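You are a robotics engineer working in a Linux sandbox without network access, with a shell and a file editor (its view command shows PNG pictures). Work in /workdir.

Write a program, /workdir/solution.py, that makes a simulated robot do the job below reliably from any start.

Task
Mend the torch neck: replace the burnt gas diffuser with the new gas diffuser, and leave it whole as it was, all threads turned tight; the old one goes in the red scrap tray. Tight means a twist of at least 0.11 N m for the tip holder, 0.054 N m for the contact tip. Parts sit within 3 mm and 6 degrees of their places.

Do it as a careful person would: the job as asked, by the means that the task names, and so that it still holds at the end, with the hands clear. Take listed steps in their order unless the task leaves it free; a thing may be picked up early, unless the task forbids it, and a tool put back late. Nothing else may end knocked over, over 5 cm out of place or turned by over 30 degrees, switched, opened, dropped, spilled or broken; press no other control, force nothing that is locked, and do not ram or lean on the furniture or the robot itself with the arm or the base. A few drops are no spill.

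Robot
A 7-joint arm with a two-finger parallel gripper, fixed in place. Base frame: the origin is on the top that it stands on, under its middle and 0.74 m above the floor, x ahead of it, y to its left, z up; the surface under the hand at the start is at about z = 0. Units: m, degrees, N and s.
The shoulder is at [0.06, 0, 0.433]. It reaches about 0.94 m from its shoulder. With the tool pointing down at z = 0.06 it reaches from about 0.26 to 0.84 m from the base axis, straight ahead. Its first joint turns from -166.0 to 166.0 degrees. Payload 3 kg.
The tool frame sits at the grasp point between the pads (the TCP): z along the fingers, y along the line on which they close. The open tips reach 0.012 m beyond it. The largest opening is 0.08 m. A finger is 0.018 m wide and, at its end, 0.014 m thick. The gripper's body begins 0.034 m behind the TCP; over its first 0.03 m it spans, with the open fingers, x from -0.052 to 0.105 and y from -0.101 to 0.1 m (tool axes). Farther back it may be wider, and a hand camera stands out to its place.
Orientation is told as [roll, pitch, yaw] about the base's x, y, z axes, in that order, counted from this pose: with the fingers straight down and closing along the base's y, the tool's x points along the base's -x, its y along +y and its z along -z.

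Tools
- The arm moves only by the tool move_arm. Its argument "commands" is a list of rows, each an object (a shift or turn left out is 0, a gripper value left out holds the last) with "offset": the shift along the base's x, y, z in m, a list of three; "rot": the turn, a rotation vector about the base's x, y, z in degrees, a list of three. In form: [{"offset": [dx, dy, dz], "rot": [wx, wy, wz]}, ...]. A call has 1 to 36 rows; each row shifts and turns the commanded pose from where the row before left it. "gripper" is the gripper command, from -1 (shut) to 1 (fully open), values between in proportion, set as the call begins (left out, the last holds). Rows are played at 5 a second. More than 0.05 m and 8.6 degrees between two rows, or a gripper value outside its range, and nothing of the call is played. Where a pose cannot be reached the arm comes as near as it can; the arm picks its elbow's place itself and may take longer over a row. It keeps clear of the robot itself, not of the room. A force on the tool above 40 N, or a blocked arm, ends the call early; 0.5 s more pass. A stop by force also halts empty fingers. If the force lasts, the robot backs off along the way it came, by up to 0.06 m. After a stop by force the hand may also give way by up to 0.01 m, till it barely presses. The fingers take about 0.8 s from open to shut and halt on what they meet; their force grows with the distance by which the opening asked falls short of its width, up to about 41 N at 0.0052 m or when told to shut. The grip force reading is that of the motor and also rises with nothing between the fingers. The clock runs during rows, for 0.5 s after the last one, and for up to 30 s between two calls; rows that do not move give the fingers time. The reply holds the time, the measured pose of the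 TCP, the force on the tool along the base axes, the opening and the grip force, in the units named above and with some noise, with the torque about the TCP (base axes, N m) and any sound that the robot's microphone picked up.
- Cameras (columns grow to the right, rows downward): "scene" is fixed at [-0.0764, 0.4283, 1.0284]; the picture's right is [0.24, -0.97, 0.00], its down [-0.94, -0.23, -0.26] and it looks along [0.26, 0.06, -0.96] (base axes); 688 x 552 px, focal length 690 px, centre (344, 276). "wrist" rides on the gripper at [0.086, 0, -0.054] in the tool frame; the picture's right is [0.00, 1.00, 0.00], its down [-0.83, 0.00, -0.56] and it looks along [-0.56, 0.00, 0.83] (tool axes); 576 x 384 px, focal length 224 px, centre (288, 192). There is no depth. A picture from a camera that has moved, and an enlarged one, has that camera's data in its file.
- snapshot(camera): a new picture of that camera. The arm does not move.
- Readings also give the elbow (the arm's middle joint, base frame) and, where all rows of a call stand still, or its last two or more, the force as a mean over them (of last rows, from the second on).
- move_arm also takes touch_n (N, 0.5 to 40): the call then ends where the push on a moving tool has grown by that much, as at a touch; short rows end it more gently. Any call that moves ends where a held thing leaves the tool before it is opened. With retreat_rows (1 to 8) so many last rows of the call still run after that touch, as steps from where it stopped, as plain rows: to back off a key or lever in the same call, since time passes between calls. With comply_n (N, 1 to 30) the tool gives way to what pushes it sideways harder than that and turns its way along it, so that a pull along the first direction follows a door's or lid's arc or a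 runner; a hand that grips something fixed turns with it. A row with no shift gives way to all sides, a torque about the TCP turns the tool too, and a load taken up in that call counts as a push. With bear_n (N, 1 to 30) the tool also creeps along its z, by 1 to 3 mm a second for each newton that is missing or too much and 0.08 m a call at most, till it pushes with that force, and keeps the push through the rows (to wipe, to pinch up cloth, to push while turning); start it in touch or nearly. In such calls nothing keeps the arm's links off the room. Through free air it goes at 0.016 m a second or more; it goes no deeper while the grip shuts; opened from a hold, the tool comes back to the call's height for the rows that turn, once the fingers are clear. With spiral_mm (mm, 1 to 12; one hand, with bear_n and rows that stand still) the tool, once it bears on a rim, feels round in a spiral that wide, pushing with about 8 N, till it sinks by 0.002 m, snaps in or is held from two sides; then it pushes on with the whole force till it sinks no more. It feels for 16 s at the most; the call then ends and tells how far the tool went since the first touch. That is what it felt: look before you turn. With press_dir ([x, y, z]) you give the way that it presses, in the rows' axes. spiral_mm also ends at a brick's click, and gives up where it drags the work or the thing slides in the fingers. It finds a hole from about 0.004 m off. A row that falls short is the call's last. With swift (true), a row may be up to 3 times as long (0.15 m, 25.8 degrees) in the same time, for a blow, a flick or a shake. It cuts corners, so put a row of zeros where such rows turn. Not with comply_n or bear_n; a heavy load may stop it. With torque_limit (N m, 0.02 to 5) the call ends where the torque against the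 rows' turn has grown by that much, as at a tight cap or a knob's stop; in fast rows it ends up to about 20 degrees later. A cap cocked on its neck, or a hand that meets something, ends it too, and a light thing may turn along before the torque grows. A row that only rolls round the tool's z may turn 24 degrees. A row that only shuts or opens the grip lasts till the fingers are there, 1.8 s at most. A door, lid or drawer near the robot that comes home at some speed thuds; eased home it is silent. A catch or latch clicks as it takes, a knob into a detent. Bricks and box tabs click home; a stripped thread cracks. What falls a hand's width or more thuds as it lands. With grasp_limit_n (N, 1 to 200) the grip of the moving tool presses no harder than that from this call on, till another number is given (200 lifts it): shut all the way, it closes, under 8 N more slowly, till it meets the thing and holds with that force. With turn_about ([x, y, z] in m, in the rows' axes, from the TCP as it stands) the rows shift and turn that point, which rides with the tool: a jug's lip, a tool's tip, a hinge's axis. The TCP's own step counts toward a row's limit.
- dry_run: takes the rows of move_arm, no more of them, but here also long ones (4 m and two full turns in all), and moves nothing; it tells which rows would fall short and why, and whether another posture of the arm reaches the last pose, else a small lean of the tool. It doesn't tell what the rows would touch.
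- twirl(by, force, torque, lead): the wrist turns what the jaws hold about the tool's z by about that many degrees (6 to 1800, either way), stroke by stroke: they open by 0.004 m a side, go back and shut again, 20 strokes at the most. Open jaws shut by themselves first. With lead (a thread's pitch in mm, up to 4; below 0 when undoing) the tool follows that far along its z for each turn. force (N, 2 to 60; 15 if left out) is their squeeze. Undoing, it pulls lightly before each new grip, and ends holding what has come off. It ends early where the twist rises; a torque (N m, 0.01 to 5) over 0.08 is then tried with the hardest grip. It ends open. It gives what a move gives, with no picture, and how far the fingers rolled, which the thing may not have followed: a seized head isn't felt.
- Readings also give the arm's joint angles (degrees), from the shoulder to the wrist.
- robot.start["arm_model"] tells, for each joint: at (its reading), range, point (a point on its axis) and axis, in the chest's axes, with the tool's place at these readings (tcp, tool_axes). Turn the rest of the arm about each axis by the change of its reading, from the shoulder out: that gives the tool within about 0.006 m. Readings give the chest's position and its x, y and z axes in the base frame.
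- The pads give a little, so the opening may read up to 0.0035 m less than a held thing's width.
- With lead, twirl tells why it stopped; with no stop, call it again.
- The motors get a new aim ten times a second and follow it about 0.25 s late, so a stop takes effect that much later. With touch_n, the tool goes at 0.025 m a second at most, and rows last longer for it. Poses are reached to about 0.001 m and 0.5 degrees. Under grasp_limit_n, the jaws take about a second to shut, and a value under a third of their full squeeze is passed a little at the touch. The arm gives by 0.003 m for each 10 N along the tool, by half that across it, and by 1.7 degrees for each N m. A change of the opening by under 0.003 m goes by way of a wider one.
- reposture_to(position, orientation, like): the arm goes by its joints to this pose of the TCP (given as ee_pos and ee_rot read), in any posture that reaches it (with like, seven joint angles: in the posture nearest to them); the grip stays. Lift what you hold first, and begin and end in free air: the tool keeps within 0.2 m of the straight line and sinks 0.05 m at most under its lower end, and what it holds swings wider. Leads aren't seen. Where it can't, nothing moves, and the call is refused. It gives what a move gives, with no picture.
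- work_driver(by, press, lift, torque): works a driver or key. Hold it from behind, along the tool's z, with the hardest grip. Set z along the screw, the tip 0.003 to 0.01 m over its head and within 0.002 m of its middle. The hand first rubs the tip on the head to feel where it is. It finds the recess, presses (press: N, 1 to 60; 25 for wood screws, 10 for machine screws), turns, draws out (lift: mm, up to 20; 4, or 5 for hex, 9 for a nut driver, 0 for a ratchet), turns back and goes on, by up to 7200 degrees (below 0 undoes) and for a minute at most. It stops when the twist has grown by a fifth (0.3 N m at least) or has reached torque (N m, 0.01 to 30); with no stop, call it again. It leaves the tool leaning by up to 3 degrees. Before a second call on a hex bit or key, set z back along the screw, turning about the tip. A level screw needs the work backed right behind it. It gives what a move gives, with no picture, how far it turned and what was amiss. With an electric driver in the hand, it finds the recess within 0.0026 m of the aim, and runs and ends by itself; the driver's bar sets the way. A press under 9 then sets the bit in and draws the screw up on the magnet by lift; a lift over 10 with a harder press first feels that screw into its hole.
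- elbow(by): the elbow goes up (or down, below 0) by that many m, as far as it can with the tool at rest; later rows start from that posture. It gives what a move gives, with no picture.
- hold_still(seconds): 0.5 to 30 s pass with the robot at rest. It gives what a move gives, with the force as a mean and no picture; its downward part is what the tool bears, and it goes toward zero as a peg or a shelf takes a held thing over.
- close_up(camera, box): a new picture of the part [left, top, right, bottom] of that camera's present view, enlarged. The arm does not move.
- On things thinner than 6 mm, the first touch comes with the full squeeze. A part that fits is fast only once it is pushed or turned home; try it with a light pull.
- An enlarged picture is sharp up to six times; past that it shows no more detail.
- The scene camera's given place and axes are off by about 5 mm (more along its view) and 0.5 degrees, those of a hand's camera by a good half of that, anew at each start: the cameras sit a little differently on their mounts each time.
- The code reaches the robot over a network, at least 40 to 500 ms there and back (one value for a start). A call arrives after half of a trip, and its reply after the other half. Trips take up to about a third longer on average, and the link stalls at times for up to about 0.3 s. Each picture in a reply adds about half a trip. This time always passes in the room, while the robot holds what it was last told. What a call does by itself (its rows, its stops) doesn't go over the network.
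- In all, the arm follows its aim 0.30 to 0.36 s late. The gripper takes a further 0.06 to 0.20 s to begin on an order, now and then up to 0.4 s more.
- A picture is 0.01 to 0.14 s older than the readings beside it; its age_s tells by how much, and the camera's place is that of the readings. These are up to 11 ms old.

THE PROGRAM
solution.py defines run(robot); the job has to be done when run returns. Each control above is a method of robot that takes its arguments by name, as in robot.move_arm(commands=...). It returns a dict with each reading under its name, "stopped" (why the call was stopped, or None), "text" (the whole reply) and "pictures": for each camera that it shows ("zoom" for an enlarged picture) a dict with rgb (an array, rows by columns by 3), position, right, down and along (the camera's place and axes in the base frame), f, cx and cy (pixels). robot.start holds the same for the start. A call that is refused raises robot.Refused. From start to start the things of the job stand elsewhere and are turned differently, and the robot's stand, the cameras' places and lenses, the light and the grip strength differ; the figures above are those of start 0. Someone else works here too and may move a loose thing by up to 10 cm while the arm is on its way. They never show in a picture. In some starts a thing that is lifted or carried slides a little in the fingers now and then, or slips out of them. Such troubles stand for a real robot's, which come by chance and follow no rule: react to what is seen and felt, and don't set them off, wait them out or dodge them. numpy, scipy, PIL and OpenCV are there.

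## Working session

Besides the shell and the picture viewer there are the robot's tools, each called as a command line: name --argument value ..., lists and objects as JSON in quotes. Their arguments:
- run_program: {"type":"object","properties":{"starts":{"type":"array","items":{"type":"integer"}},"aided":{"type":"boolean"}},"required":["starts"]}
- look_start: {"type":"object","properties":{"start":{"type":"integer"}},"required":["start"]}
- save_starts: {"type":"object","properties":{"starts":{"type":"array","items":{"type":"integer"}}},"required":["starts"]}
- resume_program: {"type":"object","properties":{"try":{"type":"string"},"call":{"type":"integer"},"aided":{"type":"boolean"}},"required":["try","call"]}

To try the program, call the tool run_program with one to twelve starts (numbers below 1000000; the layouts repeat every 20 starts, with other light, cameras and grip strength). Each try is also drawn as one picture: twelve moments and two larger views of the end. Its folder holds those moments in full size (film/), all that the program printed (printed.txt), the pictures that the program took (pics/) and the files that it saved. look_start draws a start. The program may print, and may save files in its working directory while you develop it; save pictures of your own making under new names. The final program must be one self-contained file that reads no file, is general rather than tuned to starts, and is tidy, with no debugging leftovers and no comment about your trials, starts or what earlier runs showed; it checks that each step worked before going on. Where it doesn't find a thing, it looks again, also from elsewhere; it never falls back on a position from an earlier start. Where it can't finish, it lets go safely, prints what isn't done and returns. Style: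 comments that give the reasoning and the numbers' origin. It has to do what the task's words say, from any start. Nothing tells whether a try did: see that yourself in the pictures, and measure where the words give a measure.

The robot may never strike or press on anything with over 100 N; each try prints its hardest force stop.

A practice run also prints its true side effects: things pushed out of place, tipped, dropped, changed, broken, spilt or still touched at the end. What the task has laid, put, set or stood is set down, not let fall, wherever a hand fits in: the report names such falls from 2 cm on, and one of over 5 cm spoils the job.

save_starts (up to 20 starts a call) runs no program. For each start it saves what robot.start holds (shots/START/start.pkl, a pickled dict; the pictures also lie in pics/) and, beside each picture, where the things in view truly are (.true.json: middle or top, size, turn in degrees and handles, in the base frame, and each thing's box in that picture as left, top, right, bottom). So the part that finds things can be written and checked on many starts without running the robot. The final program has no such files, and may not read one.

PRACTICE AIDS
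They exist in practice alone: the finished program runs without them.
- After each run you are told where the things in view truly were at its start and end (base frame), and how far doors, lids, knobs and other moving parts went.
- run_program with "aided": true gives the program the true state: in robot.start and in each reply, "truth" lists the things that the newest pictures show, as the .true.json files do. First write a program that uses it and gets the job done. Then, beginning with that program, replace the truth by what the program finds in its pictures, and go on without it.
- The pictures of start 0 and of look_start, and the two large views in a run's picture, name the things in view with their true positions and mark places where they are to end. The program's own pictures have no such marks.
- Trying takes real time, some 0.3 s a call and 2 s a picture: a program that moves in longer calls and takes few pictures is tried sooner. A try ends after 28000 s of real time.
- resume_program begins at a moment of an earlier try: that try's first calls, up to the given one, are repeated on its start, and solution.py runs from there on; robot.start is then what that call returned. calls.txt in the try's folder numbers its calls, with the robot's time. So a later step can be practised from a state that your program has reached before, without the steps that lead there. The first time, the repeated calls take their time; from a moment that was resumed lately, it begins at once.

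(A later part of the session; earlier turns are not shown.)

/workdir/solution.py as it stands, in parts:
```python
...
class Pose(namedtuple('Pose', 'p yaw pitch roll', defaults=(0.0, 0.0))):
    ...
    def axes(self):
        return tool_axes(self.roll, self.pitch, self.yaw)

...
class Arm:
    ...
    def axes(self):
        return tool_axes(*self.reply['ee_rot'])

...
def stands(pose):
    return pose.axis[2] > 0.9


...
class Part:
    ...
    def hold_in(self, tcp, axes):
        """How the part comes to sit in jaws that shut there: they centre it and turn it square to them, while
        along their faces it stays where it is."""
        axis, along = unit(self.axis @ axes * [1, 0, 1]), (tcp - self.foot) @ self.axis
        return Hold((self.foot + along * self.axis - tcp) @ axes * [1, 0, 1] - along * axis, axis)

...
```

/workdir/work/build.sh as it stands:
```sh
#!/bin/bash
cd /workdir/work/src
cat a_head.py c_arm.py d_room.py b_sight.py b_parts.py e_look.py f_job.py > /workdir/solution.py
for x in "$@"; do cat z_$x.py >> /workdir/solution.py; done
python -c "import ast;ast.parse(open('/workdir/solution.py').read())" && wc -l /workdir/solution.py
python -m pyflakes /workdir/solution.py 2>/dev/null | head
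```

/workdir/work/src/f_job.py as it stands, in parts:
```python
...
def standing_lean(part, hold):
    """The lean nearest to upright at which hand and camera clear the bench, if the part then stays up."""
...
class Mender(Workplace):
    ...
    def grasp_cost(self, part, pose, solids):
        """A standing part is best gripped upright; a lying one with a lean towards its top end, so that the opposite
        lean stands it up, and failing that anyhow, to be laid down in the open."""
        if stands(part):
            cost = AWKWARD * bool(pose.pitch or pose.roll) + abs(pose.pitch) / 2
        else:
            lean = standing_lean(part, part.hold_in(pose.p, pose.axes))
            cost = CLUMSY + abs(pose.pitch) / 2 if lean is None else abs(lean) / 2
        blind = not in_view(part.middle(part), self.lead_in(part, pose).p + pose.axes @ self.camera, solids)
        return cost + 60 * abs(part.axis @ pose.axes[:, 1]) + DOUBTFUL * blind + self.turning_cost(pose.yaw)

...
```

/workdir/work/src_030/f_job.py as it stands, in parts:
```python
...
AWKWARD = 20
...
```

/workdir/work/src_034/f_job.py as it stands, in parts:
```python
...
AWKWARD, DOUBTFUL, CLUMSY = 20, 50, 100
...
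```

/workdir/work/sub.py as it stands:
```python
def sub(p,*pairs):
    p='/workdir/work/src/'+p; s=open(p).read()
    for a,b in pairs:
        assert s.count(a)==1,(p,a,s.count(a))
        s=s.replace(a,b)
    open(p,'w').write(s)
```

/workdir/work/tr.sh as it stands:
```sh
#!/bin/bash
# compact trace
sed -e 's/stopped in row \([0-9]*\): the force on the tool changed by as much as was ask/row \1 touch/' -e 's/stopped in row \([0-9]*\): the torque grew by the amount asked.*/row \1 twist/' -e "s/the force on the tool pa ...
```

```bash
cd /workdir && for s in 5 11 17 0 1 2 3 4 6 9 10 12; do echo "== $s"; work/tr.sh runs/054_start$s | grep -A9 ENDS | cut -c1-170 | grep -v elbow| head -22; done | head -150
```

```text
== 5
   ENDS 25 25 159.3604190707691 159.3604190707691
[255 t=384.2 pic89] take_from_bench:new diffuser
     seen new diffuser True [0.3026 0.5043 0.0094] [-0.1308 -0.9914  0.    ] err [-1.5 -0.6 -0.6] S34 L88 tw58 b209? ([0.303, 0.497, 0.01], 90)
     grip [0.3021, 0.4964, 0.0133] [0.1, 0.1, 1.0]
[266 t=403.7 pic91] park:new diffuser
     hold 0.22 slide -2.3 swing 0
    ! 271 {'touch_n': 3} 420.2 [0.3597, 0.2215, 0.0135] [0.2, -0.6, -158.9] F [0.9, 0.4, 0.7] Tz -0.01 w 0.0159 row 25 touch  []
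     seen new diffuser True [0.3636 0.2149 0.0094] [-0.3685  0.9296  0.    ] err [-0.3  0.3  0.4] S30 L83 tw50 b199 ([0.361, 0.222, 0.009], 90)
[275 t=422.9 pic94] take_from_bench:new diffuser
     seen new diffuser True [0.3629 0.2159 0.0094] [-0.3625  0.932   0.    ] err [-1.   1.3  0.4] S38 L72 tw67 b190 ([0.361, 0.222, 0.009], 90)
== 11
== 17
== 0
== 1
== 2
== 3
== 4
   ENDS 54 0 37.094384720779836 0
[268 t=395.0 pic101] take_from_bench:new diffuser
     seen new diffuser False [0.2057 0.1472 0.0234] [1.     0.0049 0.    ] err None S22 L44 ([0.027, 0.458, 0.01], 90)
   TROUBLE in take_from_bench the new diffuser is not where it was []
[276 t=416.1 pic103] search:new diffuser
     seen new diffuser True [0.2061 0.1898 0.0234] [ 1.     -0.0075 -0.    ] err [ 187.1 -268.2   13.4] S25 L64 tw49 b259? S31 L70 tw61 b223? S26 L59 tw54 b259? S28 L59 t
   ENDS 60 0 36.80863889110796 0
[338 t=450.9 pic157] take_from_bench:new diffuser
     seen new diffuser False [0.2061 0.1898 0.0234] [ 1.     -0.0075 -0.    ] err None S25 L53 tw63 b217?? ([0.027, 0.458, 0.01], 90)
   TROUBLE in take_from_bench the new diffuser is not where it was []
[346 t=471.6 pic159] search:new diffuser
     seen new diffuser True [0.0349 0.4538 0.0094] [-0.7988  0.6016  0.    ] err [ 1.5  0.6 -0.6] S26 L61 tw51 b256? S28 L59 tw47 b259? S26 L63 tw59 b199? S29 L60 tw53 b2
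   ENDS 113 69 12.660243347528436 69.12475646030032
[378 t=487.5 pic187] take_from_bench:new diffuser
     seen new diffuser True [0.0326 0.4524 0.0094] [-0.7878  0.616   0.    ] err [-0.7 -0.6 -0.6] S36 L89 tw57 b223? ([0.027, 0.458, 0.01], 90)
     grip [0.0293, 0.4582, 0.0178] [-0.1, 39.9, -151.3]
     inhand new diffuser [-3.8  0.3 -3.6] tilt 90 w 0.0157 515.4
[389 t=515.4 pic189] park:new diffuser
     hold 0.30 slide -0.2 swing 0
    ! 395 {'touch_n': 3} 529.7 [0.1216, 0.3677, 0.0149] [-0.1, -25.7, -91.1] F [0.4, -0.4, 0.0] Tz 0.01 w 0.0158 row 25 touch  []
   MOVED new gas diffuser [0.121, 0.356, 0.019] [0.115, 0.308, 0.01] 90 530.9
== 6
   ENDS 49 11 100.84259018125 177.4834522108692
[232 t=419.0 pic70] take_from_bench:new diffuser
     seen new diffuser True [0.1094 0.3277 0.0094] [0.727  0.6866 0.    ] err [ 0.2  1.2 -0.6] S29 L89 tw50 b234? ([0.115, 0.332, 0.01], 90)
     grip [0.116, 0.3338, 0.0154] [0.4, 34.9, 152.0]
    ! 241 {'gripper': -1.0, 'grasp_limit_n': 7} 449.8 [0.1166, 0.3333, 0.0153] [0.3, 34.9, 152.0] F [-0.1, 0.0, -1.2] Tz 0.0 w 0.03 stopped in row 1: FORCE40
     width 0.03
   TROUBLE in take_from_bench the force on the hand was too high []
[244 t=454.2 pic72] take_from_bench:new diffuser
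     seen new diffuser True [0.1203 0.3382 0.0094] [-0.7112 -0.703   0.    ] err [-0.4  0.6 -0.6] S43 L80 tw66 b225 ([0.115, 0.332, 0.01], 90)
== 9
== 10
== 12
```

```bash
cd /workdir && work/tr.sh runs/054_start6 | grep -B7 -A4 FORCE40 | cut -c1-200; echo; work/tr.sh runs/054_start12 | grep -B3 -A2 FORCE40 | cut -c1-200; echo; work/tr.sh runs/054_start2 | grep -B6 -A4 "arm fell short" | cut -c1-230
```

```text
     seen nozzle True [0.0293 0.4617 0.    ]  err [-0.7  0.7 -0.5] S78 tw33 b81 L38 
[48 t=89.1 pic15] take_from_torch:tip holder
[54 t=107.9 pic15] unscrew:tip holder
    ! 56 {'touch_n': 8} 112.8 [0.1907, 0.4008, 0.1511] [0.4, 0.3, -119.5] F [0.3, -4.1, 1.0] Tz 0.03 w 0.0157 row 4 touche  []
    ! 62 {'touch_n': 8} 127.2 [0.191, 0.4014, 0.1517] [0.0, 0.2, -120.0] F [3.0, -4.1, 1.5] Tz -0.03 w 0.0163 row 4 touche  []
    ! 68 {'touch_n': 8} 142.3 [0.1912, 0.4019, 0.1537] [0.1, -0.1, -119.9] F [4.1, -2.6, 0.0] Tz 0.03 w 0.016 row 5 touche  []
    ! 74 {'touch_n': 8} 155.8 [0.1913, 0.4019, 0.1541] [0.1, -0.3, -119.2] F [-0.3, 0.0, -0.3] Tz -0.04 w 0.0161 row 4 touche  []
    ! 78 {'gripper': -1.0, 'grasp_limit_n': 200} 164.8 [0.1895, 0.4, 0.1557] [0.1, -0.1, 0.4] F [0.5, -1.7, 0.3] Tz 0.0 w 0.0148 stopped in row 1: FORCE40
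    ! 81 {'touch_n': 8} 170.8 [0.1901, 0.4004, 0.1569] [0.1, 0.2, -119.2] F [1.5, -0.5, -0.1] Tz 0.01 w 0.0148 row 4 touche  []
    ! 87 {'touch_n': 8} 185.8 [0.19, 0.4005, 0.1566] [-0.1, 0.1, -119.9] F [3.4, 0.7, -0.9] Tz -0.02 w 0.0158 row 5 touche  []
    ! 91 {'gripper': -1.0, 'grasp_limit_n': 200} 194.6 [0.1884, 0.3999, 0.1575] [0.0, -0.3, 0.2] F [-0.6, 0.2, -0.3] Tz 0.0 w 0.0147 stopped in row 1: FORCE40
[97 t=207.4 pic15] park:tip holder
     elbow [8.1, 12.2, 59.3, 151.2, -26.1, 24.8, -149.5]
     hold 0.72 slide -0.6 swing 2
    ! 102 {'touch_n': 3} 222.1 [0.0499, 0.6217, 0.0274] [-0.1, -0.1, -119.4] F [0.8, 0.3, 0.4] Tz 0.02 w 0.0147 row 26 touch  []
--
[184 t=387.4 pic30] search:new diffuser
     seen new diffuser False [0.1627 0.376  0.1859]  err None 0.40 0.40 ([0.115, 0.332, 0.01], 90)
     seen new diffuser True [0.1086 0.3269 0.0094] [0.7416 0.6708 0.    ] err [-0.5  0.3 -0.6] S36 L81 tw51 b260? S24 L42 S25 L40 S23 L59 tw50 b237? S27 L59 tw62 b248?? S25 L60 tw53 b227? S56 L41 S33 
   ENDS 49 11 100.84259018125 177.4834522108692
[232 t=419.0 pic70] take_from_bench:new diffuser
     seen new diffuser True [0.1094 0.3277 0.0094] [0.727  0.6866 0.    ] err [ 0.2  1.2 -0.6] S29 L89 tw50 b234? ([0.115, 0.332, 0.01], 90)
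     grip [0.116, 0.3338, 0.0154] [0.4, 34.9, 152.0]
    ! 241 {'gripper': -1.0, 'grasp_limit_n': 7} 449.8 [0.1166, 0.3333, 0.0153] [0.3, 34.9, 152.0] F [-0.1, 0.0, -1.2] Tz 0.0 w 0.03 stopped in row 1: FORCE40
     width 0.03
   TROUBLE in take_from_bench the force on the hand was too high []
[244 t=454.2 pic72] take_from_bench:new diffuser
     elbow [75.7, 33.7, 15.8, 140.4, -60.5, 45.9, -3.6]

[54 t=112.9 pic15] unscrew:tip holder
    ! 56 {'touch_n': 8} 118.0 [0.2404, 0.4506, 0.154] [0.3, -0.1, -119.7] F [0.7, -4.2, -0.3] Tz -0.03 w 0.0151 row 5 touche  []
    ! 62 {'touch_n': 8} 133.7 [0.2405, 0.4503, 0.1518] [0.1, 0.1, -121.1] F [2.1, -3.7, 1.2] Tz -0.02 w 0.0159 row 7 touche  []
    ! 66 {'gripper': -1.0, 'grasp_limit_n': 200} 143.5 [0.2382, 0.4499, 0.1541] [-0.2, -0.1, -0.2] F [-0.8, -2.6, 0.5] Tz 0.0 w 0.0151 stopped in row 1: FORCE40
    ! 69 {'touch_n': 8} 150.1 [0.2411, 0.4516, 0.1551] [0.0, 0.2, -119.9] F [1.9, -5.4, -1.0] Tz 0.02 w 0.0151 row 6 touche  []
    ! 75 {'touch_n': 8} 166.2 [0.2403, 0.4507, 0.1548] [0.0, -0.3, -120.6] F [0.9, -3.1, 0.2] Tz 0.01 w 0.0158 row 6 touche  []

     elbow [-18.5, -17.2, 24.6, 156.4, -48.2, 16.8, -99.4]
     seen nozzle True [0.5607 0.0062 0.0133] [ 0.4759 -0.8795  0.    ] err [-0.2 -1.5 -0.7] S12 L61 tw38 b205 ([0.584, -0.035, 0.014], 90)
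     grip [0.5941, -0.0533, 0.0155] [0.1, 40.2, -61.6]
[69 t=111.3 pic23] park:nozzle
    ! 70 dry_run {}    ['would fall short: row 21, 22, 23 (row 21: joint 2, 5 at its end (1 is at the shoulder); short by 0.01 m and 1.0 degrees; no clear posture reaches the last pose from here; it does with the tool turned by [-
    ! 74 {} 118.4 [0.562, 0.0051, 0.1309] [0.3, -31.0, 1.6] F [0.2, 0.6, -1.7] Tz 0.02 w 0.0267   ['out of reach, approached as far as the arm can: row 2 (row 2: joint 6 at its end (1 is at the shoulder); short by 0.007 m and 7.0 
   TROUBLE in park the arm fell short []
[76 t=120.5 pic23] park:nozzle
    ! 77 dry_run {}    ['would fall short: row 5 (row 5: joint 6 at its end (1 is at the shoulder); short by 0.01 m and 8.0 degrees; another posture of the arm reaches the last pose)']
     hold 0.64 slide 1.6 swing 0
    ! 81 {'touch_n': 3} 131.2 [0.5486, 0.0292, 0.07] [-0.1, -50.0, 81.7] F [-0.7, -0.5, 1.5] Tz -0.01 w 0.0267 row 25 touch  []
```

```bash
cd /workdir/work && cat > e2.py <<'EOF'
from sub import sub
sub('f_job.py',
('''        if stands(part):
            cost = AWKWARD * bool(pose.pitch or pose.roll) + abs(pose.pitch) / 2
        else:
            lean = standing_lean(part, part.hold_in(pose.p, pose.axes))
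            cost = CLUMSY + abs(pose.pitch) / 2 if lean is None else abs(lean) / 2
''','''        skew = abs(part.axis @ pose.axes[:, 1])
        if stands(part):
            cost = AWKWARD * bool(pose.pitch or pose.roll) + abs(pose.pitch) / 2
        else:
            lean, by_its_ends = standing_lean(part, part.hold_in(pose.p, pose.axes)), skew > np.sqrt(0.5)
            cost = CLUMSY + abs(pose.pitch) / 2 if lean is None or by_its_ends else abs(lean) / 2
'''),
('''        return cost + 60 * abs(part.axis @ pose.axes[:, 1]) + DOUBTFUL''','''        return cost + 60 * skew + DOUBTFUL'''))
EOF
python e2.py && ./build.sh && cp ../solution.py solution_055.py && awk 'length>120' ../solution.py | wc -l && grep -n -i -E "truth|open\(['\"]|say\(|debug|start [0-9]|trial|earlier" ../solution.py; tail -12 ../solution.py
```

```text
1747 /workdir/solution.py
0
                undone.append(name)
        return undone


def run(robot):
    mender = Mender(robot)
    undone = mender.mend()
    try:
        mender.persist(mender.withdraw)
    except Failure:
        undone.append('take the hand clear')
    print(f'Not done: {"; ".join(undone)}.' if undone else 'The torch is mended and the burnt diffuser is scrapped.')
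```

run_program --starts '[200,201,202,203,204,205,206,207,208,209]'

```text
start 200: the program ran to its end; ended at 523 s after 287 calls; force stops 0; side effects: none; picture: runs/055_start200/film.png
truly, at the start (base frame, m): new gas diffuser middle [0.211, 0.432, 0.022], turned -36.0 degrees; contact tip middle [0.19, 0.55, 0.161], turned -90.0 degrees; gas nozzle middle [0.19, 0.55, 0.133], turned -90.0 degrees; red scrap tray top [0.075, 0.715, 0.004], turned -106.0 degrees; leaflet middle [0.498, 0.609, 0.133], turned -70.0 degrees
truly, at the end (base frame, m): contact tip middle [0.19, 0.55, 0.161], turned 117.0 degrees; gas nozzle middle [0.19, 0.55, 0.133], turned -90.0 degrees; burnt gas diffuser middle [0.076, 0.716, 0.012], turned -128.0 degrees; red scrap tray top [0.075, 0.715, 0.004], turned -106.0 degrees
The torch is mended and the burnt diffuser is scrapped.

start 201: the program ran to its end; ended at 549 s after 293 calls; force stops 2, the hardest at 40 N; side effects: none; picture: runs/055_start201/film.png
truly, at the start (base frame, m): new gas diffuser middle [0.34, 0.217, 0.008], turned -54.0 degrees; contact tip middle [0.24, 0.5, 0.161], turned -90.0 degrees; gas nozzle middle [0.24, 0.5, 0.133], turned -90.0 degrees; red scrap tray top [0.162, 0.722, 0.004], turned -75.0 degrees
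truly, at the end (base frame, m): contact tip middle [0.24, 0.5, 0.161], turned 135.0 degrees; gas nozzle middle [0.24, 0.5, 0.133], turned -92.0 degrees; burnt gas diffuser middle [0.163, 0.721, 0.012], turned -99.0 degrees; red scrap tray top [0.162, 0.722, 0.004], turned -75.0 degrees
The torch is mended and the burnt diffuser is scrapped.

start 202: the program ran to its end; ended at 627 s after 302 calls; force stops 0; side effects: none; picture: runs/055_start202/film.png
truly, at the start (base frame, m): new gas diffuser middle [0.817, 0.187, 0.022], turned -7.0 degrees; contact tip middle [0.55, 0.19, 0.161], turned 0.0 degrees; gas nozzle middle [0.55, 0.19, 0.133], turned 0.0 degrees; red scrap tray top [0.38, 0.278, 0.004], turned 39.0 degrees; scrap tray middle [0.38, 0.278, 0.015], turned 39.0 degrees
truly, at the end (base frame, m): contact tip middle [0.55, 0.19, 0.161], turned -152.0 degrees; gas nozzle middle [0.55, 0.191, 0.133], turned -1.0 degrees; burnt gas diffuser middle [0.38, 0.28, 0.012], turned 1.0 degrees; red scrap tray top [0.38, 0.278, 0.004], turned 39.0 degrees
The torch is mended and the burnt diffuser is scrapped.

start 203: the program ran to its end; ended at 550 s after 279 calls; force stops 0; side effects: none; picture: runs/055_start203/film.png
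truly, at the start (base frame, m): new gas diffuser middle [0.26, 0.357, 0.008], turned -111.0 degrees; contact tip middle [0.19, 0.45, 0.161], turned -90.0 degrees; gas nozzle middle [0.19, 0.45, 0.133], turned -90.0 degrees; red scrap tray top [0.249, 0.681, 0.004], turned -55.0 degrees; leaflet middle [0.572, 0.421, 0.133], turned -94.0 degrees
truly, at the end (base frame, m): contact tip middle [0.19, 0.45, 0.161], turned 167.0 degrees; gas nozzle middle [0.19, 0.45, 0.133], turned -90.0 degrees; burnt gas diffuser middle [0.25, 0.683, 0.012], turned -89.0 degrees; red scrap tray top [0.249, 0.681, 0.004], turned -55.0 degrees
The torch is mended and the burnt diffuser is scrapped.

start 204: the program ran to its end; ended at 523 s after 286 calls; force stops 1, the hardest at 40 N; side effects: none; picture: runs/055_start204/film.png
truly, at the start (base frame, m): new gas diffuser middle [0.184, 0.366, 0.008], turned -53.0 degrees; contact tip middle [0.24, 0.5, 0.161], turned -90.0 degrees; gas nozzle middle [0.24, 0.5, 0.133], turned -90.0 degrees; red scrap tray top [0.138, 0.629, 0.004], turned -97.0 degrees
truly, at the end (base frame, m): contact tip middle [0.24, 0.5, 0.161], turned 141.0 degrees; gas nozzle middle [0.24, 0.501, 0.133], turned -90.0 degrees; burnt gas diffuser middle [0.138, 0.631, 0.012], turned -112.0 degrees; red scrap tray top [0.138, 0.629, 0.004], turned -97.0 degrees
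The torch is mended and the burnt diffuser is scrapped.

start 205: the program ran to its end; ended at 440 s after 343 calls; force stops 0; side effects: torch nozzle on the floor; picture: runs/055_start205/film.png
truly, at the start (base frame, m): new gas diffuser middle [0.347, 0.147, 0.008], turned -20.0 degrees; contact tip middle [0.24, 0.4, 0.161], turned -90.0 degrees; gas nozzle middle [0.24, 0.4, 0.133], turned -90.0 degrees; red scrap tray top [0.15, 0.565, 0.004], turned -119.0 degrees; leaflet middle [0.448, 0.533, 0.133], turned -94.0 degrees; scrap tray middle [0.15, 0.565, 0.015], turned -119.0 degrees
truly, at the end (base frame, m): new gas diffuser middle [0.347, 0.147, 0.008], turned -20.0 degrees; spatter ring middle [0.24, 0.4, 0.121], turned -90.0 degrees; tip holder middle [0.24, 0.4, 0.138], turned -90.0 degrees; contact tip middle [0.24, 0.4, 0.161], turned -90.0 degrees; burnt gas diffuser middle [0.24, 0.4, 0.108], turned -90.0 degrees; red scrap tray top [0.15, 0.565, 0.004], turned -119.0 degrees; leaflet middle [0.448, 0.533, 0.133], turned -94.0 degrees
Trying again: it slipped out of the fingers.
Trying again: the nozzle is not where it was.
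Trying again: it slipped out of the fingers.
Trying again: there is no way to grip the nozzle.
Cannot take the nozzle off: the nozzle is not to be got back.
Not done: take the nozzle off; unscrew the tip holder; take the spatter ring off; scrap the burnt diffuser; put the new diffuser on; put the spatter ring on; screw the tip holder tight; tighten the contact tip; push the nozzle on.

start 206: the program ran to its end; ended at 703 s after 311 calls; force stops 0; side effects: none; picture: runs/055_start206/film.png
truly, at the start (base frame, m): new gas diffuser middle [0.098, 0.32, 0.008], turned 176.0 degrees; contact tip middle [0.19, 0.4, 0.161], turned -90.0 degrees; gas nozzle middle [0.19, 0.4, 0.133], turned -90.0 degrees; red scrap tray top [0.226, 0.663, 0.004], turned -91.0 degrees; leaflet middle [0.409, 0.531, 0.133], turned -96.0 degrees
truly, at the end (base frame, m): contact tip middle [0.19, 0.4, 0.161], turned 142.0 degrees; gas nozzle middle [0.19, 0.4, 0.133], turned -90.0 degrees; burnt gas diffuser middle [0.228, 0.666, 0.012], turned -92.0 degrees; red scrap tray top [0.226, 0.663, 0.004], turned -91.0 degrees; leaflet middle [0.409, 0.531, 0.133], turned -96.0 degrees
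Trying again: it slipped out of the fingers.
The torch is mended and the burnt diffuser is scrapped.

start 207: the program ran to its end; ended at 639 s after 279 calls; force stops 0; side effects: none; picture: runs/055_start207/film.png
truly, at the start (base frame, m): new gas diffuser middle [0.311, 0.308, 0.008], turned -133.0 degrees; contact tip middle [0.24, 0.5, 0.161], turned -90.0 degrees; gas nozzle middle [0.24, 0.5, 0.133], turned -90.0 degrees; red scrap tray top [0.198, 0.765, 0.004], turned -73.0 degrees
truly, at the end (base frame, m): contact tip middle [0.24, 0.5, 0.161], turned 149.0 degrees; gas nozzle middle [0.24, 0.5, 0.133], turned -90.0 degrees; burnt gas diffuser middle [0.199, 0.765, 0.012], turned -91.0 degrees; red scrap tray top [0.198, 0.765, 0.004], turned -73.0 degrees; leaflet middle [0.459, 0.561, 0.133], turned -96.0 degrees
The torch is mended and the burnt diffuser is scrapped.

start 208: the program ran to its end; ended at 566 s after 280 calls; force stops 0; side effects: none; picture: runs/055_start208/film.png
truly, at the start (base frame, m): new gas diffuser middle [0.0, 0.455, 0.008], turned 132.0 degrees; contact tip middle [0.09, 0.55, 0.161], turned -90.0 degrees; gas nozzle middle [0.09, 0.55, 0.133], turned -90.0 degrees; red scrap tray top [-0.007, 0.809, 0.004], turned -73.0 degrees; leaflet middle [0.361, 0.5, 0.133], turned -108.0 degrees
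truly, at the end (base frame, m): contact tip middle [0.09, 0.55, 0.161], turned -126.0 degrees; gas nozzle middle [0.089, 0.551, 0.133], turned -92.0 degrees; burnt gas diffuser middle [-0.006, 0.813, 0.012], turned 171.0 degrees; red scrap tray top [-0.007, 0.809, 0.004], turned -73.0 degrees; leaflet middle [0.361, 0.5, 0.133], turned -108.0 degrees
The torch is mended and the burnt diffuser is scrapped.

start 209: the program ran to its end; ended at 645 s after 316 calls; force stops 0; side effects: none; picture: runs/055_start209/film.png
truly, at the start (base frame, m): new gas diffuser middle [0.103, -0.236, 0.008], turned -95.0 degrees; gas nozzle middle [0.5, -0.24, 0.133], turned 180.0 degrees; red scrap tray top [0.755, -0.219, 0.004], turned -170.0 degrees
truly, at the end (base frame, m): contact tip middle [0.5, -0.24, 0.161], turned 130.0 degrees; gas nozzle middle [0.5, -0.24, 0.133], turned -180.0 degrees; burnt gas diffuser middle [0.758, -0.221, 0.012], turned 178.0 degrees; red scrap tray top [0.755, -0.219, 0.004], turned -170.0 degrees
The torch is mended and the burnt diffuser is scrapped.
```

run_program --starts '[210,211,212,213,214,215,216,217,218,219]'

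```text
start 210: the program ran to its end; ended at 601 s after 305 calls; force stops 0; side effects: none; picture: runs/056_start210/film.png
truly, at the start (base frame, m): new gas diffuser middle [0.804, 0.232, 0.022], turned -51.0 degrees; contact tip middle [0.5, 0.24, 0.161], turned 0.0 degrees; gas nozzle middle [0.5, 0.24, 0.133], turned 0.0 degrees; red scrap tray top [0.24, 0.282, 0.004], turned -13.0 degrees
truly, at the end (base frame, m): contact tip middle [0.5, 0.24, 0.161], turned -160.0 degrees; gas nozzle middle [0.5, 0.24, 0.133], turned 3.0 degrees; burnt gas diffuser middle [0.239, 0.283, 0.012], turned -1.0 degrees; red scrap tray top [0.24, 0.282, 0.004], turned -13.0 degrees; leaflet middle [0.567, 0.482, 0.133], turned -7.0 degrees
The torch is mended and the burnt diffuser is scrapped.

start 211: the program ran to its end; ended at 533 s after 287 calls; force stops 0; side effects: none; picture: runs/056_start211/film.png
truly, at the start (base frame, m): new gas diffuser middle [0.204, 0.309, 0.022], turned 162.0 degrees; contact tip middle [0.19, 0.45, 0.161], turned -90.0 degrees; gas nozzle middle [0.19, 0.45, 0.133], turned -90.0 degrees; red scrap tray top [0.17, 0.692, 0.004], turned -81.0 degrees
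truly, at the end (base frame, m): contact tip middle [0.19, 0.45, 0.161], turned 140.0 degrees; gas nozzle middle [0.19, 0.45, 0.133], turned -90.0 degrees; burnt gas diffuser middle [0.17, 0.692, 0.012], turned -71.0 degrees; red scrap tray top [0.17, 0.692, 0.004], turned -81.0 degrees
The torch is mended and the burnt diffuser is scrapped.

start 212: the program ran to its end; ended at 548 s after 284 calls; force stops 1, the hardest at 40 N; side effects: none; picture: runs/056_start212/film.png
truly, at the start (base frame, m): new gas diffuser middle [0.316, 0.31, 0.008], turned 99.0 degrees; contact tip middle [0.24, 0.45, 0.161], turned -90.0 degrees; gas nozzle middle [0.24, 0.45, 0.133], turned -90.0 degrees; red scrap tray top [0.174, 0.666, 0.004], turned -96.0 degrees
truly, at the end (base frame, m): contact tip middle [0.24, 0.45, 0.161], turned 41.0 degrees; gas nozzle middle [0.24, 0.45, 0.133], turned -90.0 degrees; burnt gas diffuser middle [0.175, 0.668, 0.012], turned -70.0 degrees; red scrap tray top [0.174, 0.666, 0.004], turned -96.0 degrees; leaflet middle [0.508, 0.494, 0.133], turned -110.0 degrees
The torch is mended and the burnt diffuser is scrapped.

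start 213: the program ran to its end; ended at 555 s after 302 calls; force stops 0; side effects: none; picture: runs/056_start213/film.png
truly, at the start (base frame, m): new gas diffuser middle [0.321, 0.309, 0.008], turned 162.0 degrees; contact tip middle [0.55, 0.21, 0.161], turned 180.0 degrees; gas nozzle middle [0.55, 0.21, 0.133], turned 180.0 degrees; red scrap tray top [0.809, 0.308, 0.004], turned -159.0 degrees; leaflet middle [0.665, -0.069, 0.133], turned -164.0 degrees
truly, at the end (base frame, m): contact tip middle [0.55, 0.21, 0.161], turned 147.0 degrees; gas nozzle middle [0.55, 0.21, 0.133], turned 176.0 degrees; burnt gas diffuser middle [0.808, 0.308, 0.012], turned 116.0 degrees; red scrap tray top [0.809, 0.308, 0.004], turned -159.0 degrees
Trying again: stopped in row 1: the held thing left the tool; the commanded pose is now the measured one.
The torch is mended and the burnt diffuser is scrapped.

start 214: the program ran to its end; ended at 613 s after 305 calls; force stops 0; side effects: none; picture: runs/056_start214/film.png
truly, at the start (base frame, m): new gas diffuser middle [0.287, 0.358, 0.008], turned -121.0 degrees; gas nozzle middle [0.19, 0.55, 0.133], turned -90.0 degrees; red scrap tray top [0.196, 0.803, 0.004], turned -69.0 degrees; leaflet middle [0.44, 0.578, 0.133], turned -85.0 degrees
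truly, at the end (base frame, m): contact tip middle [0.19, 0.55, 0.161], turned -53.0 degrees; gas nozzle middle [0.189, 0.55, 0.133], turned -90.0 degrees; burnt gas diffuser middle [0.198, 0.809, 0.012], turned -69.0 degrees; red scrap tray top [0.196, 0.803, 0.004], turned -69.0 degrees; leaflet middle [0.44, 0.578, 0.133], turned -85.0 degrees
Trying again: the new diffuser is not where it was.
The torch is mended and the burnt diffuser is scrapped.

start 215: the program ran to its end; ended at 558 s after 292 calls; force stops 1, the hardest at 40 N; side effects: none; picture: runs/056_start215/film.png
truly, at the start (base frame, m): new gas diffuser middle [0.27, 0.17, 0.008], turned -29.0 degrees; contact tip middle [0.19, 0.55, 0.161], turned -90.0 degrees; gas nozzle middle [0.19, 0.55, 0.133], turned -90.0 degrees; red scrap tray top [0.152, 0.786, 0.004], turned -113.0 degrees
truly, at the end (base frame, m): contact tip middle [0.19, 0.55, 0.161], turned 26.0 degrees; gas nozzle middle [0.19, 0.55, 0.133], turned -91.0 degrees; burnt gas diffuser middle [0.155, 0.786, 0.012], turned -96.0 degrees; red scrap tray top [0.152, 0.787, 0.004], turned -113.0 degrees
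The torch is mended and the burnt diffuser is scrapped.

start 216: the program ran to its end; ended at 570 s after 315 calls; force stops 0; side effects: none; picture: runs/056_start216/film.png
truly, at the start (base frame, m): new gas diffuser middle [0.397, 0.058, 0.008], turned 103.0 degrees; contact tip middle [0.523, 0.255, 0.161], turned -135.0 degrees; gas nozzle middle [0.523, 0.255, 0.133], turned -135.0 degrees; red scrap tray top [0.663, 0.466, 0.004], turned -158.0 degrees
truly, at the end (base frame, m): contact tip middle [0.523, 0.255, 0.161], turned -150.0 degrees; gas nozzle middle [0.523, 0.255, 0.133], turned -140.0 degrees; burnt gas diffuser middle [0.663, 0.467, 0.012], turned -133.0 degrees; red scrap tray top [0.664, 0.466, 0.004], turned -158.0 degrees
Trying again: it slipped out of the fingers.
The torch is mended and the burnt diffuser is scrapped.

start 217: the program ran to its end; ended at 650 s after 374 calls; force stops 1, the hardest at 40 N; side effects: none; picture: runs/056_start217/film.png
truly, at the start (base frame, m): new gas diffuser middle [0.26, 0.272, 0.022], turned -49.0 degrees; contact tip middle [0.24, 0.4, 0.161], turned -90.0 degrees; gas nozzle middle [0.24, 0.4, 0.133], turned -90.0 degrees; red scrap tray top [0.286, 0.679, 0.004], turned -51.0 degrees
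truly, at the end (base frame, m): contact tip middle [0.24, 0.4, 0.161], turned -115.0 degrees; gas nozzle middle [0.24, 0.4, 0.133], turned -86.0 degrees; burnt gas diffuser middle [0.285, 0.682, 0.012], turned -63.0 degrees; red scrap tray top [0.286, 0.679, 0.004], turned -51.0 degrees
Trying again: it slipped out of the fingers.
Trying again: it slipped out of the fingers.
The torch is mended and the burnt diffuser is scrapped.

start 218: the program ran to its end; ended at 638 s after 285 calls; force stops 1, the hardest at 40 N; side effects: none; picture: runs/056_start218/film.png
truly, at the start (base frame, m): new gas diffuser middle [0.41, 0.231, 0.022], turned 0.0 degrees; contact tip middle [0.55, 0.21, 0.161], turned 180.0 degrees; gas nozzle middle [0.55, 0.21, 0.133], turned 180.0 degrees; red scrap tray top [0.815, 0.226, 0.004], turned 143.0 degrees; leaflet middle [0.548, -0.053, 0.133], turned -163.0 degrees
truly, at the end (base frame, m): contact tip middle [0.55, 0.21, 0.161], turned 36.0 degrees; gas nozzle middle [0.55, 0.21, 0.133], turned 178.0 degrees; burnt gas diffuser middle [0.817, 0.228, 0.012], turned -178.0 degrees; red scrap tray top [0.815, 0.226, 0.004], turned 143.0 degrees; leaflet middle [0.548, -0.053, 0.133], turned -163.0 degrees
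The torch is mended and the burnt diffuser is scrapped.

start 219: the program ran to its end; ended at 520 s after 282 calls; force stops 1, the hardest at 40 N; side effects: none; picture: runs/056_start219/film.png
truly, at the start (base frame, m): new gas diffuser middle [0.41, 0.17, 0.008], turned 40.0 degrees; contact tip middle [0.452, 0.325, 0.161], turned -135.0 degrees; gas nozzle middle [0.452, 0.325, 0.133], turned -135.0 degrees; red scrap tray top [0.608, 0.54, 0.004], turned -127.0 degrees; leaflet middle [0.59, 0.079, 0.133], turned -146.0 degrees
truly, at the end (base frame, m): contact tip middle [0.452, 0.325, 0.161], turned 86.0 degrees; gas nozzle middle [0.452, 0.325, 0.133], turned -139.0 degrees; burnt gas diffuser middle [0.609, 0.537, 0.012], turned -114.0 degrees; red scrap tray top [0.609, 0.54, 0.004], turned -127.0 degrees; leaflet middle [0.59, 0.079, 0.133], turned -146.0 degrees
The torch is mended and the burnt diffuser is scrapped.
```

View /workdir/runs/055_start205/film.png

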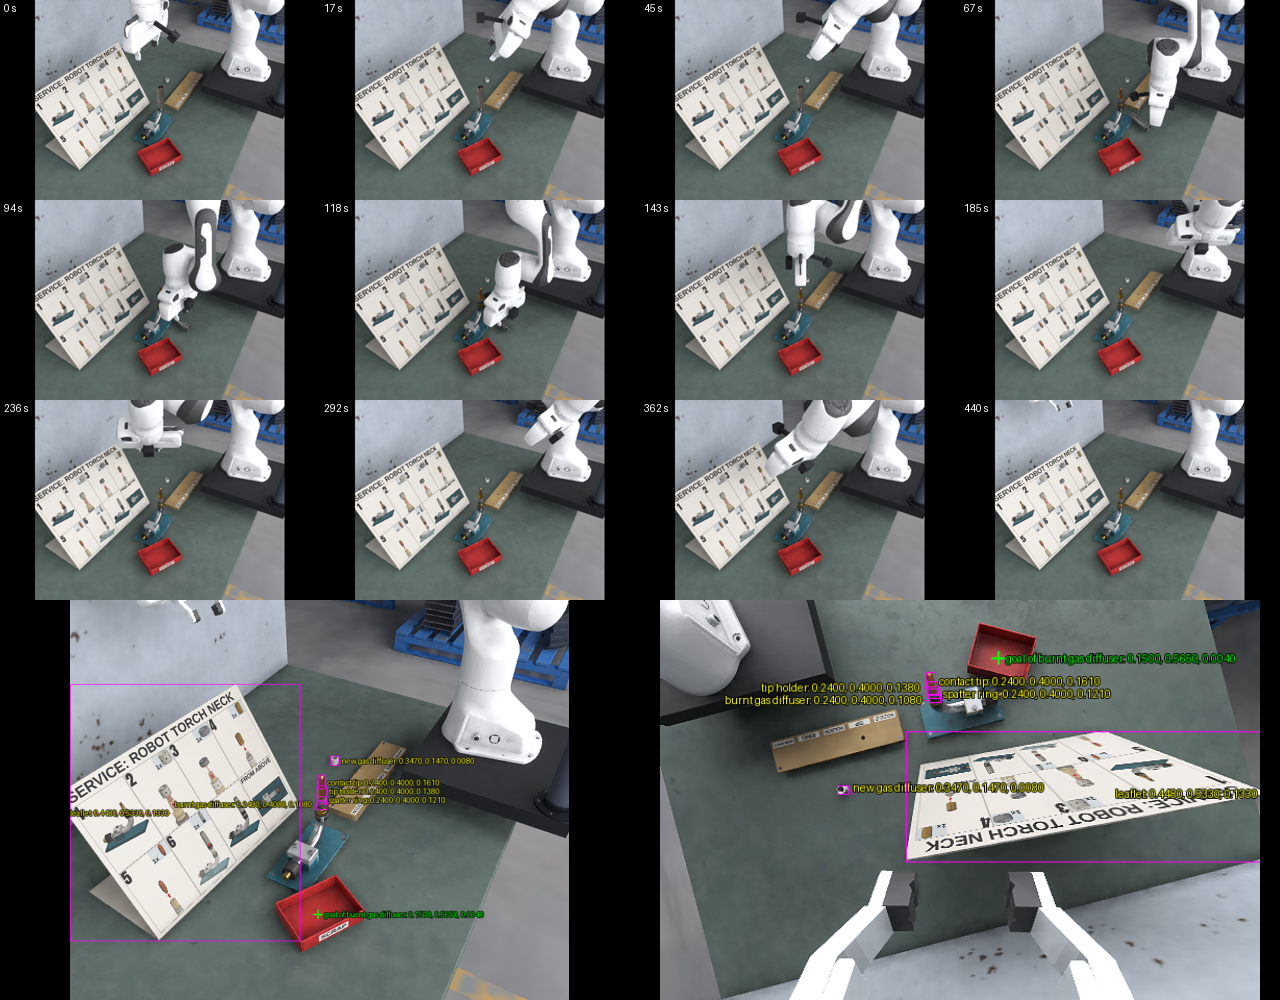

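View /workdir/runs/056_start217/film.png

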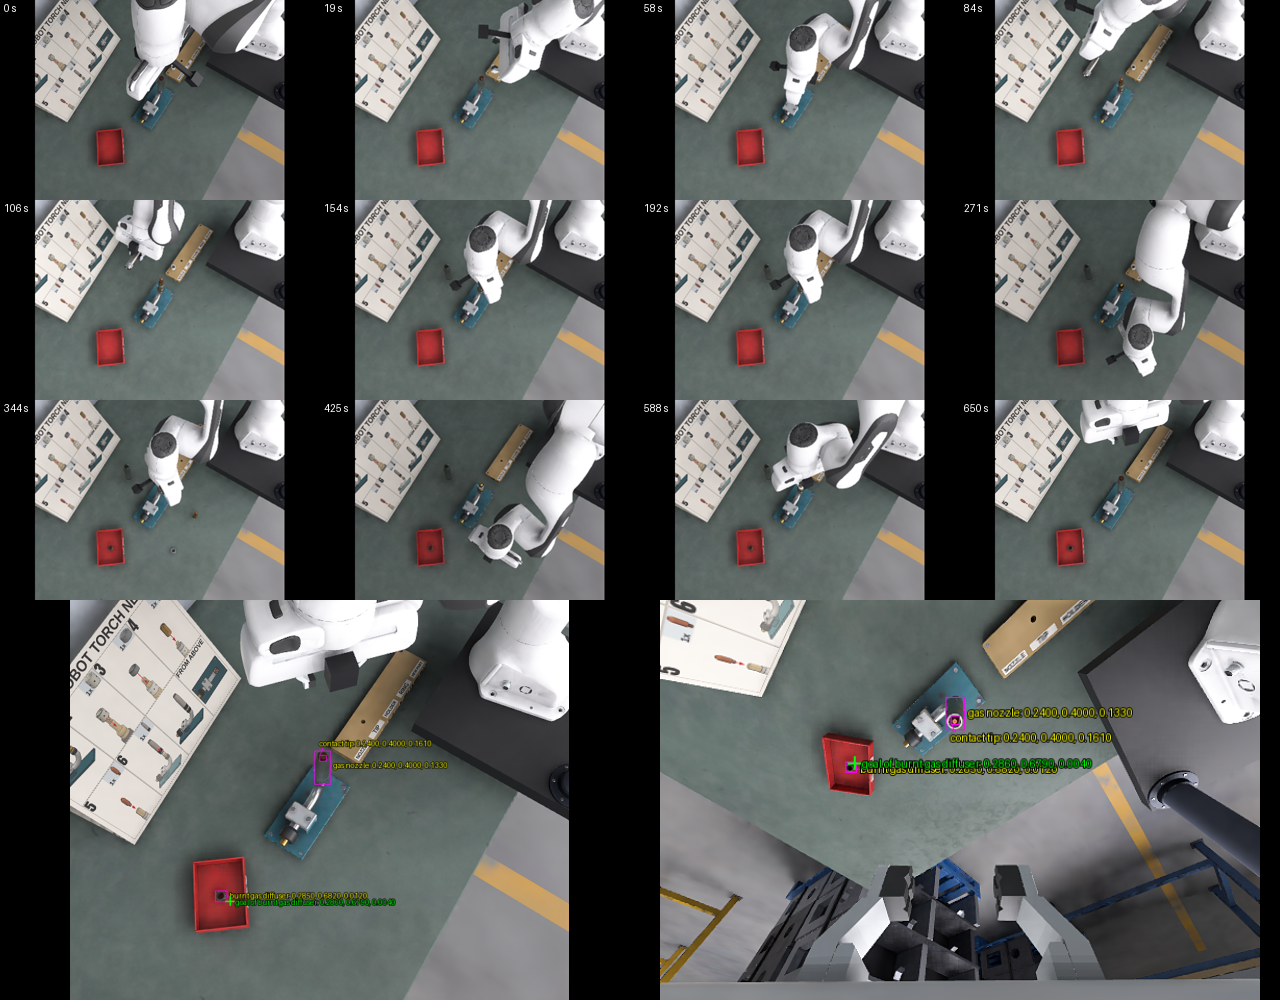

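```bash
cd /workdir/runs/055_start205 && grep -v -E "close_up|dry_run" calls.txt | cut -c1-220 | sed -n 15,90p; ls pics | wc -l; ls pics | grep wrist.png | head -30
```

```text
24 36.2 s move_arm
25 36.3 s snapshot
28 39.8 s move_arm
29 39.9 s snapshot
37 44.1 s move_arm
38 45.3 s elbow
40 48.0 s move_arm
41 51.1 s move_arm
42 53.8 s move_arm
43 55.4 s move_arm
44 56.2 s move_arm
45 58.3 s move_arm
46 61.6 s move_arm
48 67.0 s move_arm
49 68.5 s move_arm
50 72.1 s hold_still
52 74.1 s move_arm
54 76.9 s move_arm
55 77.0 s snapshot
61 87.8 s move_arm
62 89.7 s elbow
64 91.8 s move_arm
65 93.8 s move_arm
66 93.9 s snapshot
68 95.7 s move_arm
70 97.8 s move_arm
72 100.1 s move_arm
73 101.8 s move_arm
74 101.9 s snapshot
79 112.1 s move_arm
81 115.5 s move_arm
82 115.5 s snapshot
84 117.5 s move_arm
85 118.4 s move_arm
86 121.1 s move_arm
87 122.7 s move_arm
88 124.3 s move_arm
89 126.0 s move_arm
91 128.8 s move_arm
92 130.5 s move_arm
93 134.0 s hold_still
95 136.0 s move_arm
97 138.6 s move_arm
98 138.7 s snapshot
101 143.1 s move_arm
102 143.2 s snapshot
105 146.3 s move_arm
106 146.4 s snapshot
117 163.1 s move_arm
118 163.2 s snapshot
131 180.6 s move_arm
132 180.7 s snapshot
145 197.9 s move_arm
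146 198.0 s snapshot
155 211.9 s move_arm
156 212.1 s snapshot
161 222.6 s move_arm
162 222.7 s snapshot
177 240.9 s move_arm
178 241.0 s snapshot
181 245.5 s move_arm
182 245.6 s snapshot
185 248.6 s move_arm
186 248.7 s snapshot
200 269.2 s move_arm
201 269.3 s snapshot
216 288.4 s move_arm
217 288.4 s snapshot
231 307.6 s move_arm
232 307.7 s snapshot
246 326.1 s move_arm
247 326.1 s snapshot
260 343.9 s move_arm
262 346.7 s move_arm
263 346.8 s snapshot
277 367.7 s move_arm
476
000_wrist.png
009_wrist.png
013_wrist.png
017_wrist.png
021_wrist.png
025_wrist.png
030_wrist.png
035_wrist.png
067_wrist.png
081_wrist.png
090_wrist.png
100_wrist.png
119_wrist.png
124_wrist.png
128_wrist.png
142_wrist.png
157_wrist.png
173_wrist.png
184_wrist.png
191_wrist.png
208_wrist.png
212_wrist.png
217_wrist.png
233_wrist.png
250_wrist.png
267_wrist.png
283_wrist.png
300_wrist.png
316_wrist.png
333_wrist.png
```

```bash
cd /workdir/work && ./build.sh dev
```

```text
1850 /workdir/solution.py
```

run_program --starts '[205,132,213]' --aided true

```text
start 205: the program ran to its end; ended at 581 s after 323 calls; force stops 0; side effects: none; picture: runs/057_start205/film.png
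truly, at the start (base frame, m): new gas diffuser middle [0.347, 0.147, 0.008], turned -20.0 degrees; contact tip middle [0.24, 0.4, 0.161], turned -90.0 degrees; gas nozzle middle [0.24, 0.4, 0.133], turned -90.0 degrees; red scrap tray top [0.15, 0.565, 0.004], turned -119.0 degrees; leaflet middle [0.448, 0.533, 0.133], turned -94.0 degrees; scrap tray middle [0.15, 0.565, 0.015], turned -119.0 degrees
truly, at the end (base frame, m): contact tip middle [0.24, 0.4, 0.161], turned -21.0 degrees; gas nozzle middle [0.24, 0.4, 0.133], turned -85.0 degrees; burnt gas diffuser middle [0.152, 0.566, 0.012], turned -111.0 degrees; red scrap tray top [0.15, 0.565, 0.004], turned -119.0 degrees; leaflet middle [0.448, 0.533, 0.133], turned -94.0 degrees
Trying again: the tip holder has slid in the fingers.
Trying again: it slipped out of the fingers.
The torch is mended and the burnt diffuser is scrapped.

start 132: the program ran to its end; ended at 649 s after 279 calls; force stops 0; side effects: none; picture: runs/057_start132/film.png
truly, at the start (base frame, m): new gas diffuser middle [0.316, 0.31, 0.008], turned 99.0 degrees; contact tip middle [0.24, 0.45, 0.161], turned -90.0 degrees; gas nozzle middle [0.24, 0.45, 0.133], turned -90.0 degrees; red scrap tray top [0.174, 0.666, 0.004], turned -96.0 degrees
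truly, at the end (base frame, m): contact tip middle [0.24, 0.45, 0.161], turned 127.0 degrees; gas nozzle middle [0.24, 0.45, 0.133], turned -90.0 degrees; burnt gas diffuser middle [0.175, 0.667, 0.012], turned -70.0 degrees; red scrap tray top [0.174, 0.666, 0.004], turned -96.0 degrees; leaflet middle [0.508, 0.494, 0.133], turned -110.0 degrees
The torch is mended and the burnt diffuser is scrapped.

start 213: the program ran to its end; ended at 532 s after 291 calls; force stops 0; side effects: none; picture: runs/057_start213/film.png
truly, at the start (base frame, m): new gas diffuser middle [0.321, 0.309, 0.008], turned 162.0 degrees; contact tip middle [0.55, 0.21, 0.161], turned 180.0 degrees; gas nozzle middle [0.55, 0.21, 0.133], turned 180.0 degrees; red scrap tray top [0.809, 0.308, 0.004], turned -159.0 degrees; leaflet middle [0.665, -0.069, 0.133], turned -164.0 degrees
truly, at the end (base frame, m): contact tip middle [0.55, 0.21, 0.161], turned -54.0 degrees; gas nozzle middle [0.55, 0.21, 0.133], turned -180.0 degrees; burnt gas diffuser middle [0.805, 0.307, 0.012], turned 118.0 degrees; red scrap tray top [0.81, 0.308, 0.004], turned -159.0 degrees
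The torch is mended and the burnt diffuser is scrapped.
```

```bash
cd /workdir && work/tr.sh runs/057_start205 | cut -c1-200 | head -50; echo; work/tr.sh runs/057_start132 | grep -B4 -A8 "left the tool" | cut -c1-200 | head -60; echo; work/tr.sh runs/057_start213 | grep -B6 -A8 "left the tool" | cut -c1-200 | head -40
```

```text
[0 t=0.0 pic0] find_torch
[1 t=0.0 pic1] straighten
     elbow [50.4, -32.7, 16.2, 147.9, 9.7, 64.1, -0.1]
[14 t=17.2 pic4] calibrate
     camera [ 0.0073 -1.3184  1.8759] [ 0.2399  0.4004 90.4348] ['red', 'tan', 'teal', 'white'] [0.24, 0.4, 0.133]
[26 t=36.2 pic10] search:new diffuser
     seen new diffuser True [0.3454 0.144  0.    ]  err [-1.6 -3.   0. ] S20 L40 S24 L40 S17 L40 S25 L59 tw50 b240? S27 L54 tw53 b244? S25 L63 tw57 b223? S76 tw53 b236 L48 tw46 b215 
[36 t=39.8 pic18] take_from_torch:nozzle
     elbow [47.2, -23.6, 30.1, 159.4, -38.6, 29.8, -86.2]
     grip [0.2409, 0.3998, 0.1533] [-0.2, 0.1, -164.6]
    ! 45 {} 58.2 [0.2408, 0.4005, 0.1648] [0.1, 0.2, -165.0] F [0.5, -1.6, -2.1] Tz 0.05 w 0.0258  pop []
[46 t=61.5 pic18] park:nozzle
     hold 0.57 slide 0.3 swing 0
    ! 50 {'touch_n': 3} 72.6 [0.0815, 0.4008, 0.0693] [0.3, -0.2, -164.9] F [0.3, 0.0, -1.8] Tz 0.03 w 0.0258 row 25 touch  []
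     seen nozzle True [0.0808 0.4009 0.    ]  err [-0.2  0.9 -0.5] S73 tw28 b82 L40 
[54 t=75.4 pic21] take_from_torch:tip holder
[60 t=90.9 pic21] unscrew:tip holder
    ! 62 {'touch_n': 8} 95.2 [0.2404, 0.4, 0.1537] [0.0, 0.1, -119.9] F [0.8, -3.3, 1.0] Tz 0.0 w 0.0148 row 4 touche  []
    ! 68 {'touch_n': 8} 107.7 [0.2405, 0.4007, 0.1512] [0.2, -0.3, -119.4] F [1.2, -6.0, 1.2] Tz 0.02 w 0.0159 row 5 touche  []
    ! 74 {'touch_n': 8} 120.3 [0.2402, 0.4007, 0.153] [-0.1, -0.1, -119.6] F [2.4, -6.7, 1.8] Tz 0.0 w 0.0162 row 5 touche  []
    ! 80 {'touch_n': 8} 133.3 [0.2404, 0.4008, 0.1546] [-0.1, 0.4, -119.4] F [-0.2, -1.0, 0.5] Tz 0.02 w 0.0158 row 5 touche  []
    ! 86 {'touch_n': 8} 145.4 [0.2402, 0.3996, 0.1555] [0.3, -0.1, -119.1] F [0.1, -1.0, -0.3] Tz 0.0 w 0.016 row 4 touche  []
    ! 92 {'touch_n': 8} 157.3 [0.2403, 0.4008, 0.1559] [-0.1, 0.3, -119.7] F [-1.0, -0.4, 0.2] Tz -0.01 w 0.016 row 5 touche  []
[101 t=175.4 pic21] park:tip holder
     elbow [5.7, 15.3, 55.6, 147.6, -29.0, 26.6, -153.5]
     hold 0.70 slide 16.2 swing 4
   TROUBLE in check_hold the tip holder has slid in the fingers []
   TROUBLE in park the tip holder has slid in the fingers []
     inhand tip holder [ 1.9 -0.1 -1.1] tilt 3 w 0.0112 184.8
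[107 t=184.8 pic22] park:tip holder
     elbow [80.8, 34.1, 13.2, 125.5, -19.3, 22.5, -130.8]
     hold 0.70 slide -0.2 swing -1
    ! 112 {'touch_n': 3} 195.5 [-0.0017, 0.5417, 0.0417] [-0.1, 3.6, -80.0] F [0.4, -0.4, 0.4] Tz -0.01 w 0.0112 row 25 touch  []
     seen tip holder True [-0.0016  0.5427  0.    ]  err [ 0.4 -0.3  0. ] S72 tw28 b78 L28 
[116 t=198.3 pic25] take_from_torch:spatter ring
     grip [0.2401, 0.4007, 0.1309] [0.0, 0.0, -109.8]
[126 t=216.1 pic25] park:spatter ring
     hold 0.68 slide 0.5 swing 0
    ! 130 {'touch_n': 3} 229.2 [0.4796, 0.2006, 0.0147] [0.1, -0.1, -149.6] F [-0.1, -0.1, -0.5] Tz -0.01 w 0.0179 row 25 touch  []
     seen spatter ring True [0.4789 0.2012 0.    ]  err [-0.1  1.2 -0.5] S73 tw42 b164 L54 tw53 b155 
[134 t=232.2 pic28] take_from_torch:burnt diffuser
     grip [0.2401, 0.3992, 0.1141] [0.0, 0.0, -149.7]
[144 t=250.4 pic28] scrap:burnt diffuser
    ! 150 {'touch_n': 3} 265.2 [0.1515, 0.5662, 0.018] [-0.3, 0.0, -169.8] F [-0.5, -0.1, 0.8] Tz 0.02 w 0.0183 row 25 touch  []
     seen burnt diffuser True [0.1516 0.5667 0.004 ]  err [-0.4  0.7  0. ] S79 tw57 b80 L54 tw58 b97? 
[154 t=267.8 pic31] take_from_bench:new diffuser
     seen new diffuser True [0.3468 0.1475 0.    ]  err [-0.2  0.5  0. ] S80 tw51 b215 L44 
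     grip [0.3467, 0.1473, 0.0143] [-0.2, 0.1, -169.5]
[165 t=285.6 pic33] thread_on:new diffuser
     hold 0.63 slide 2.2 swing -0
```

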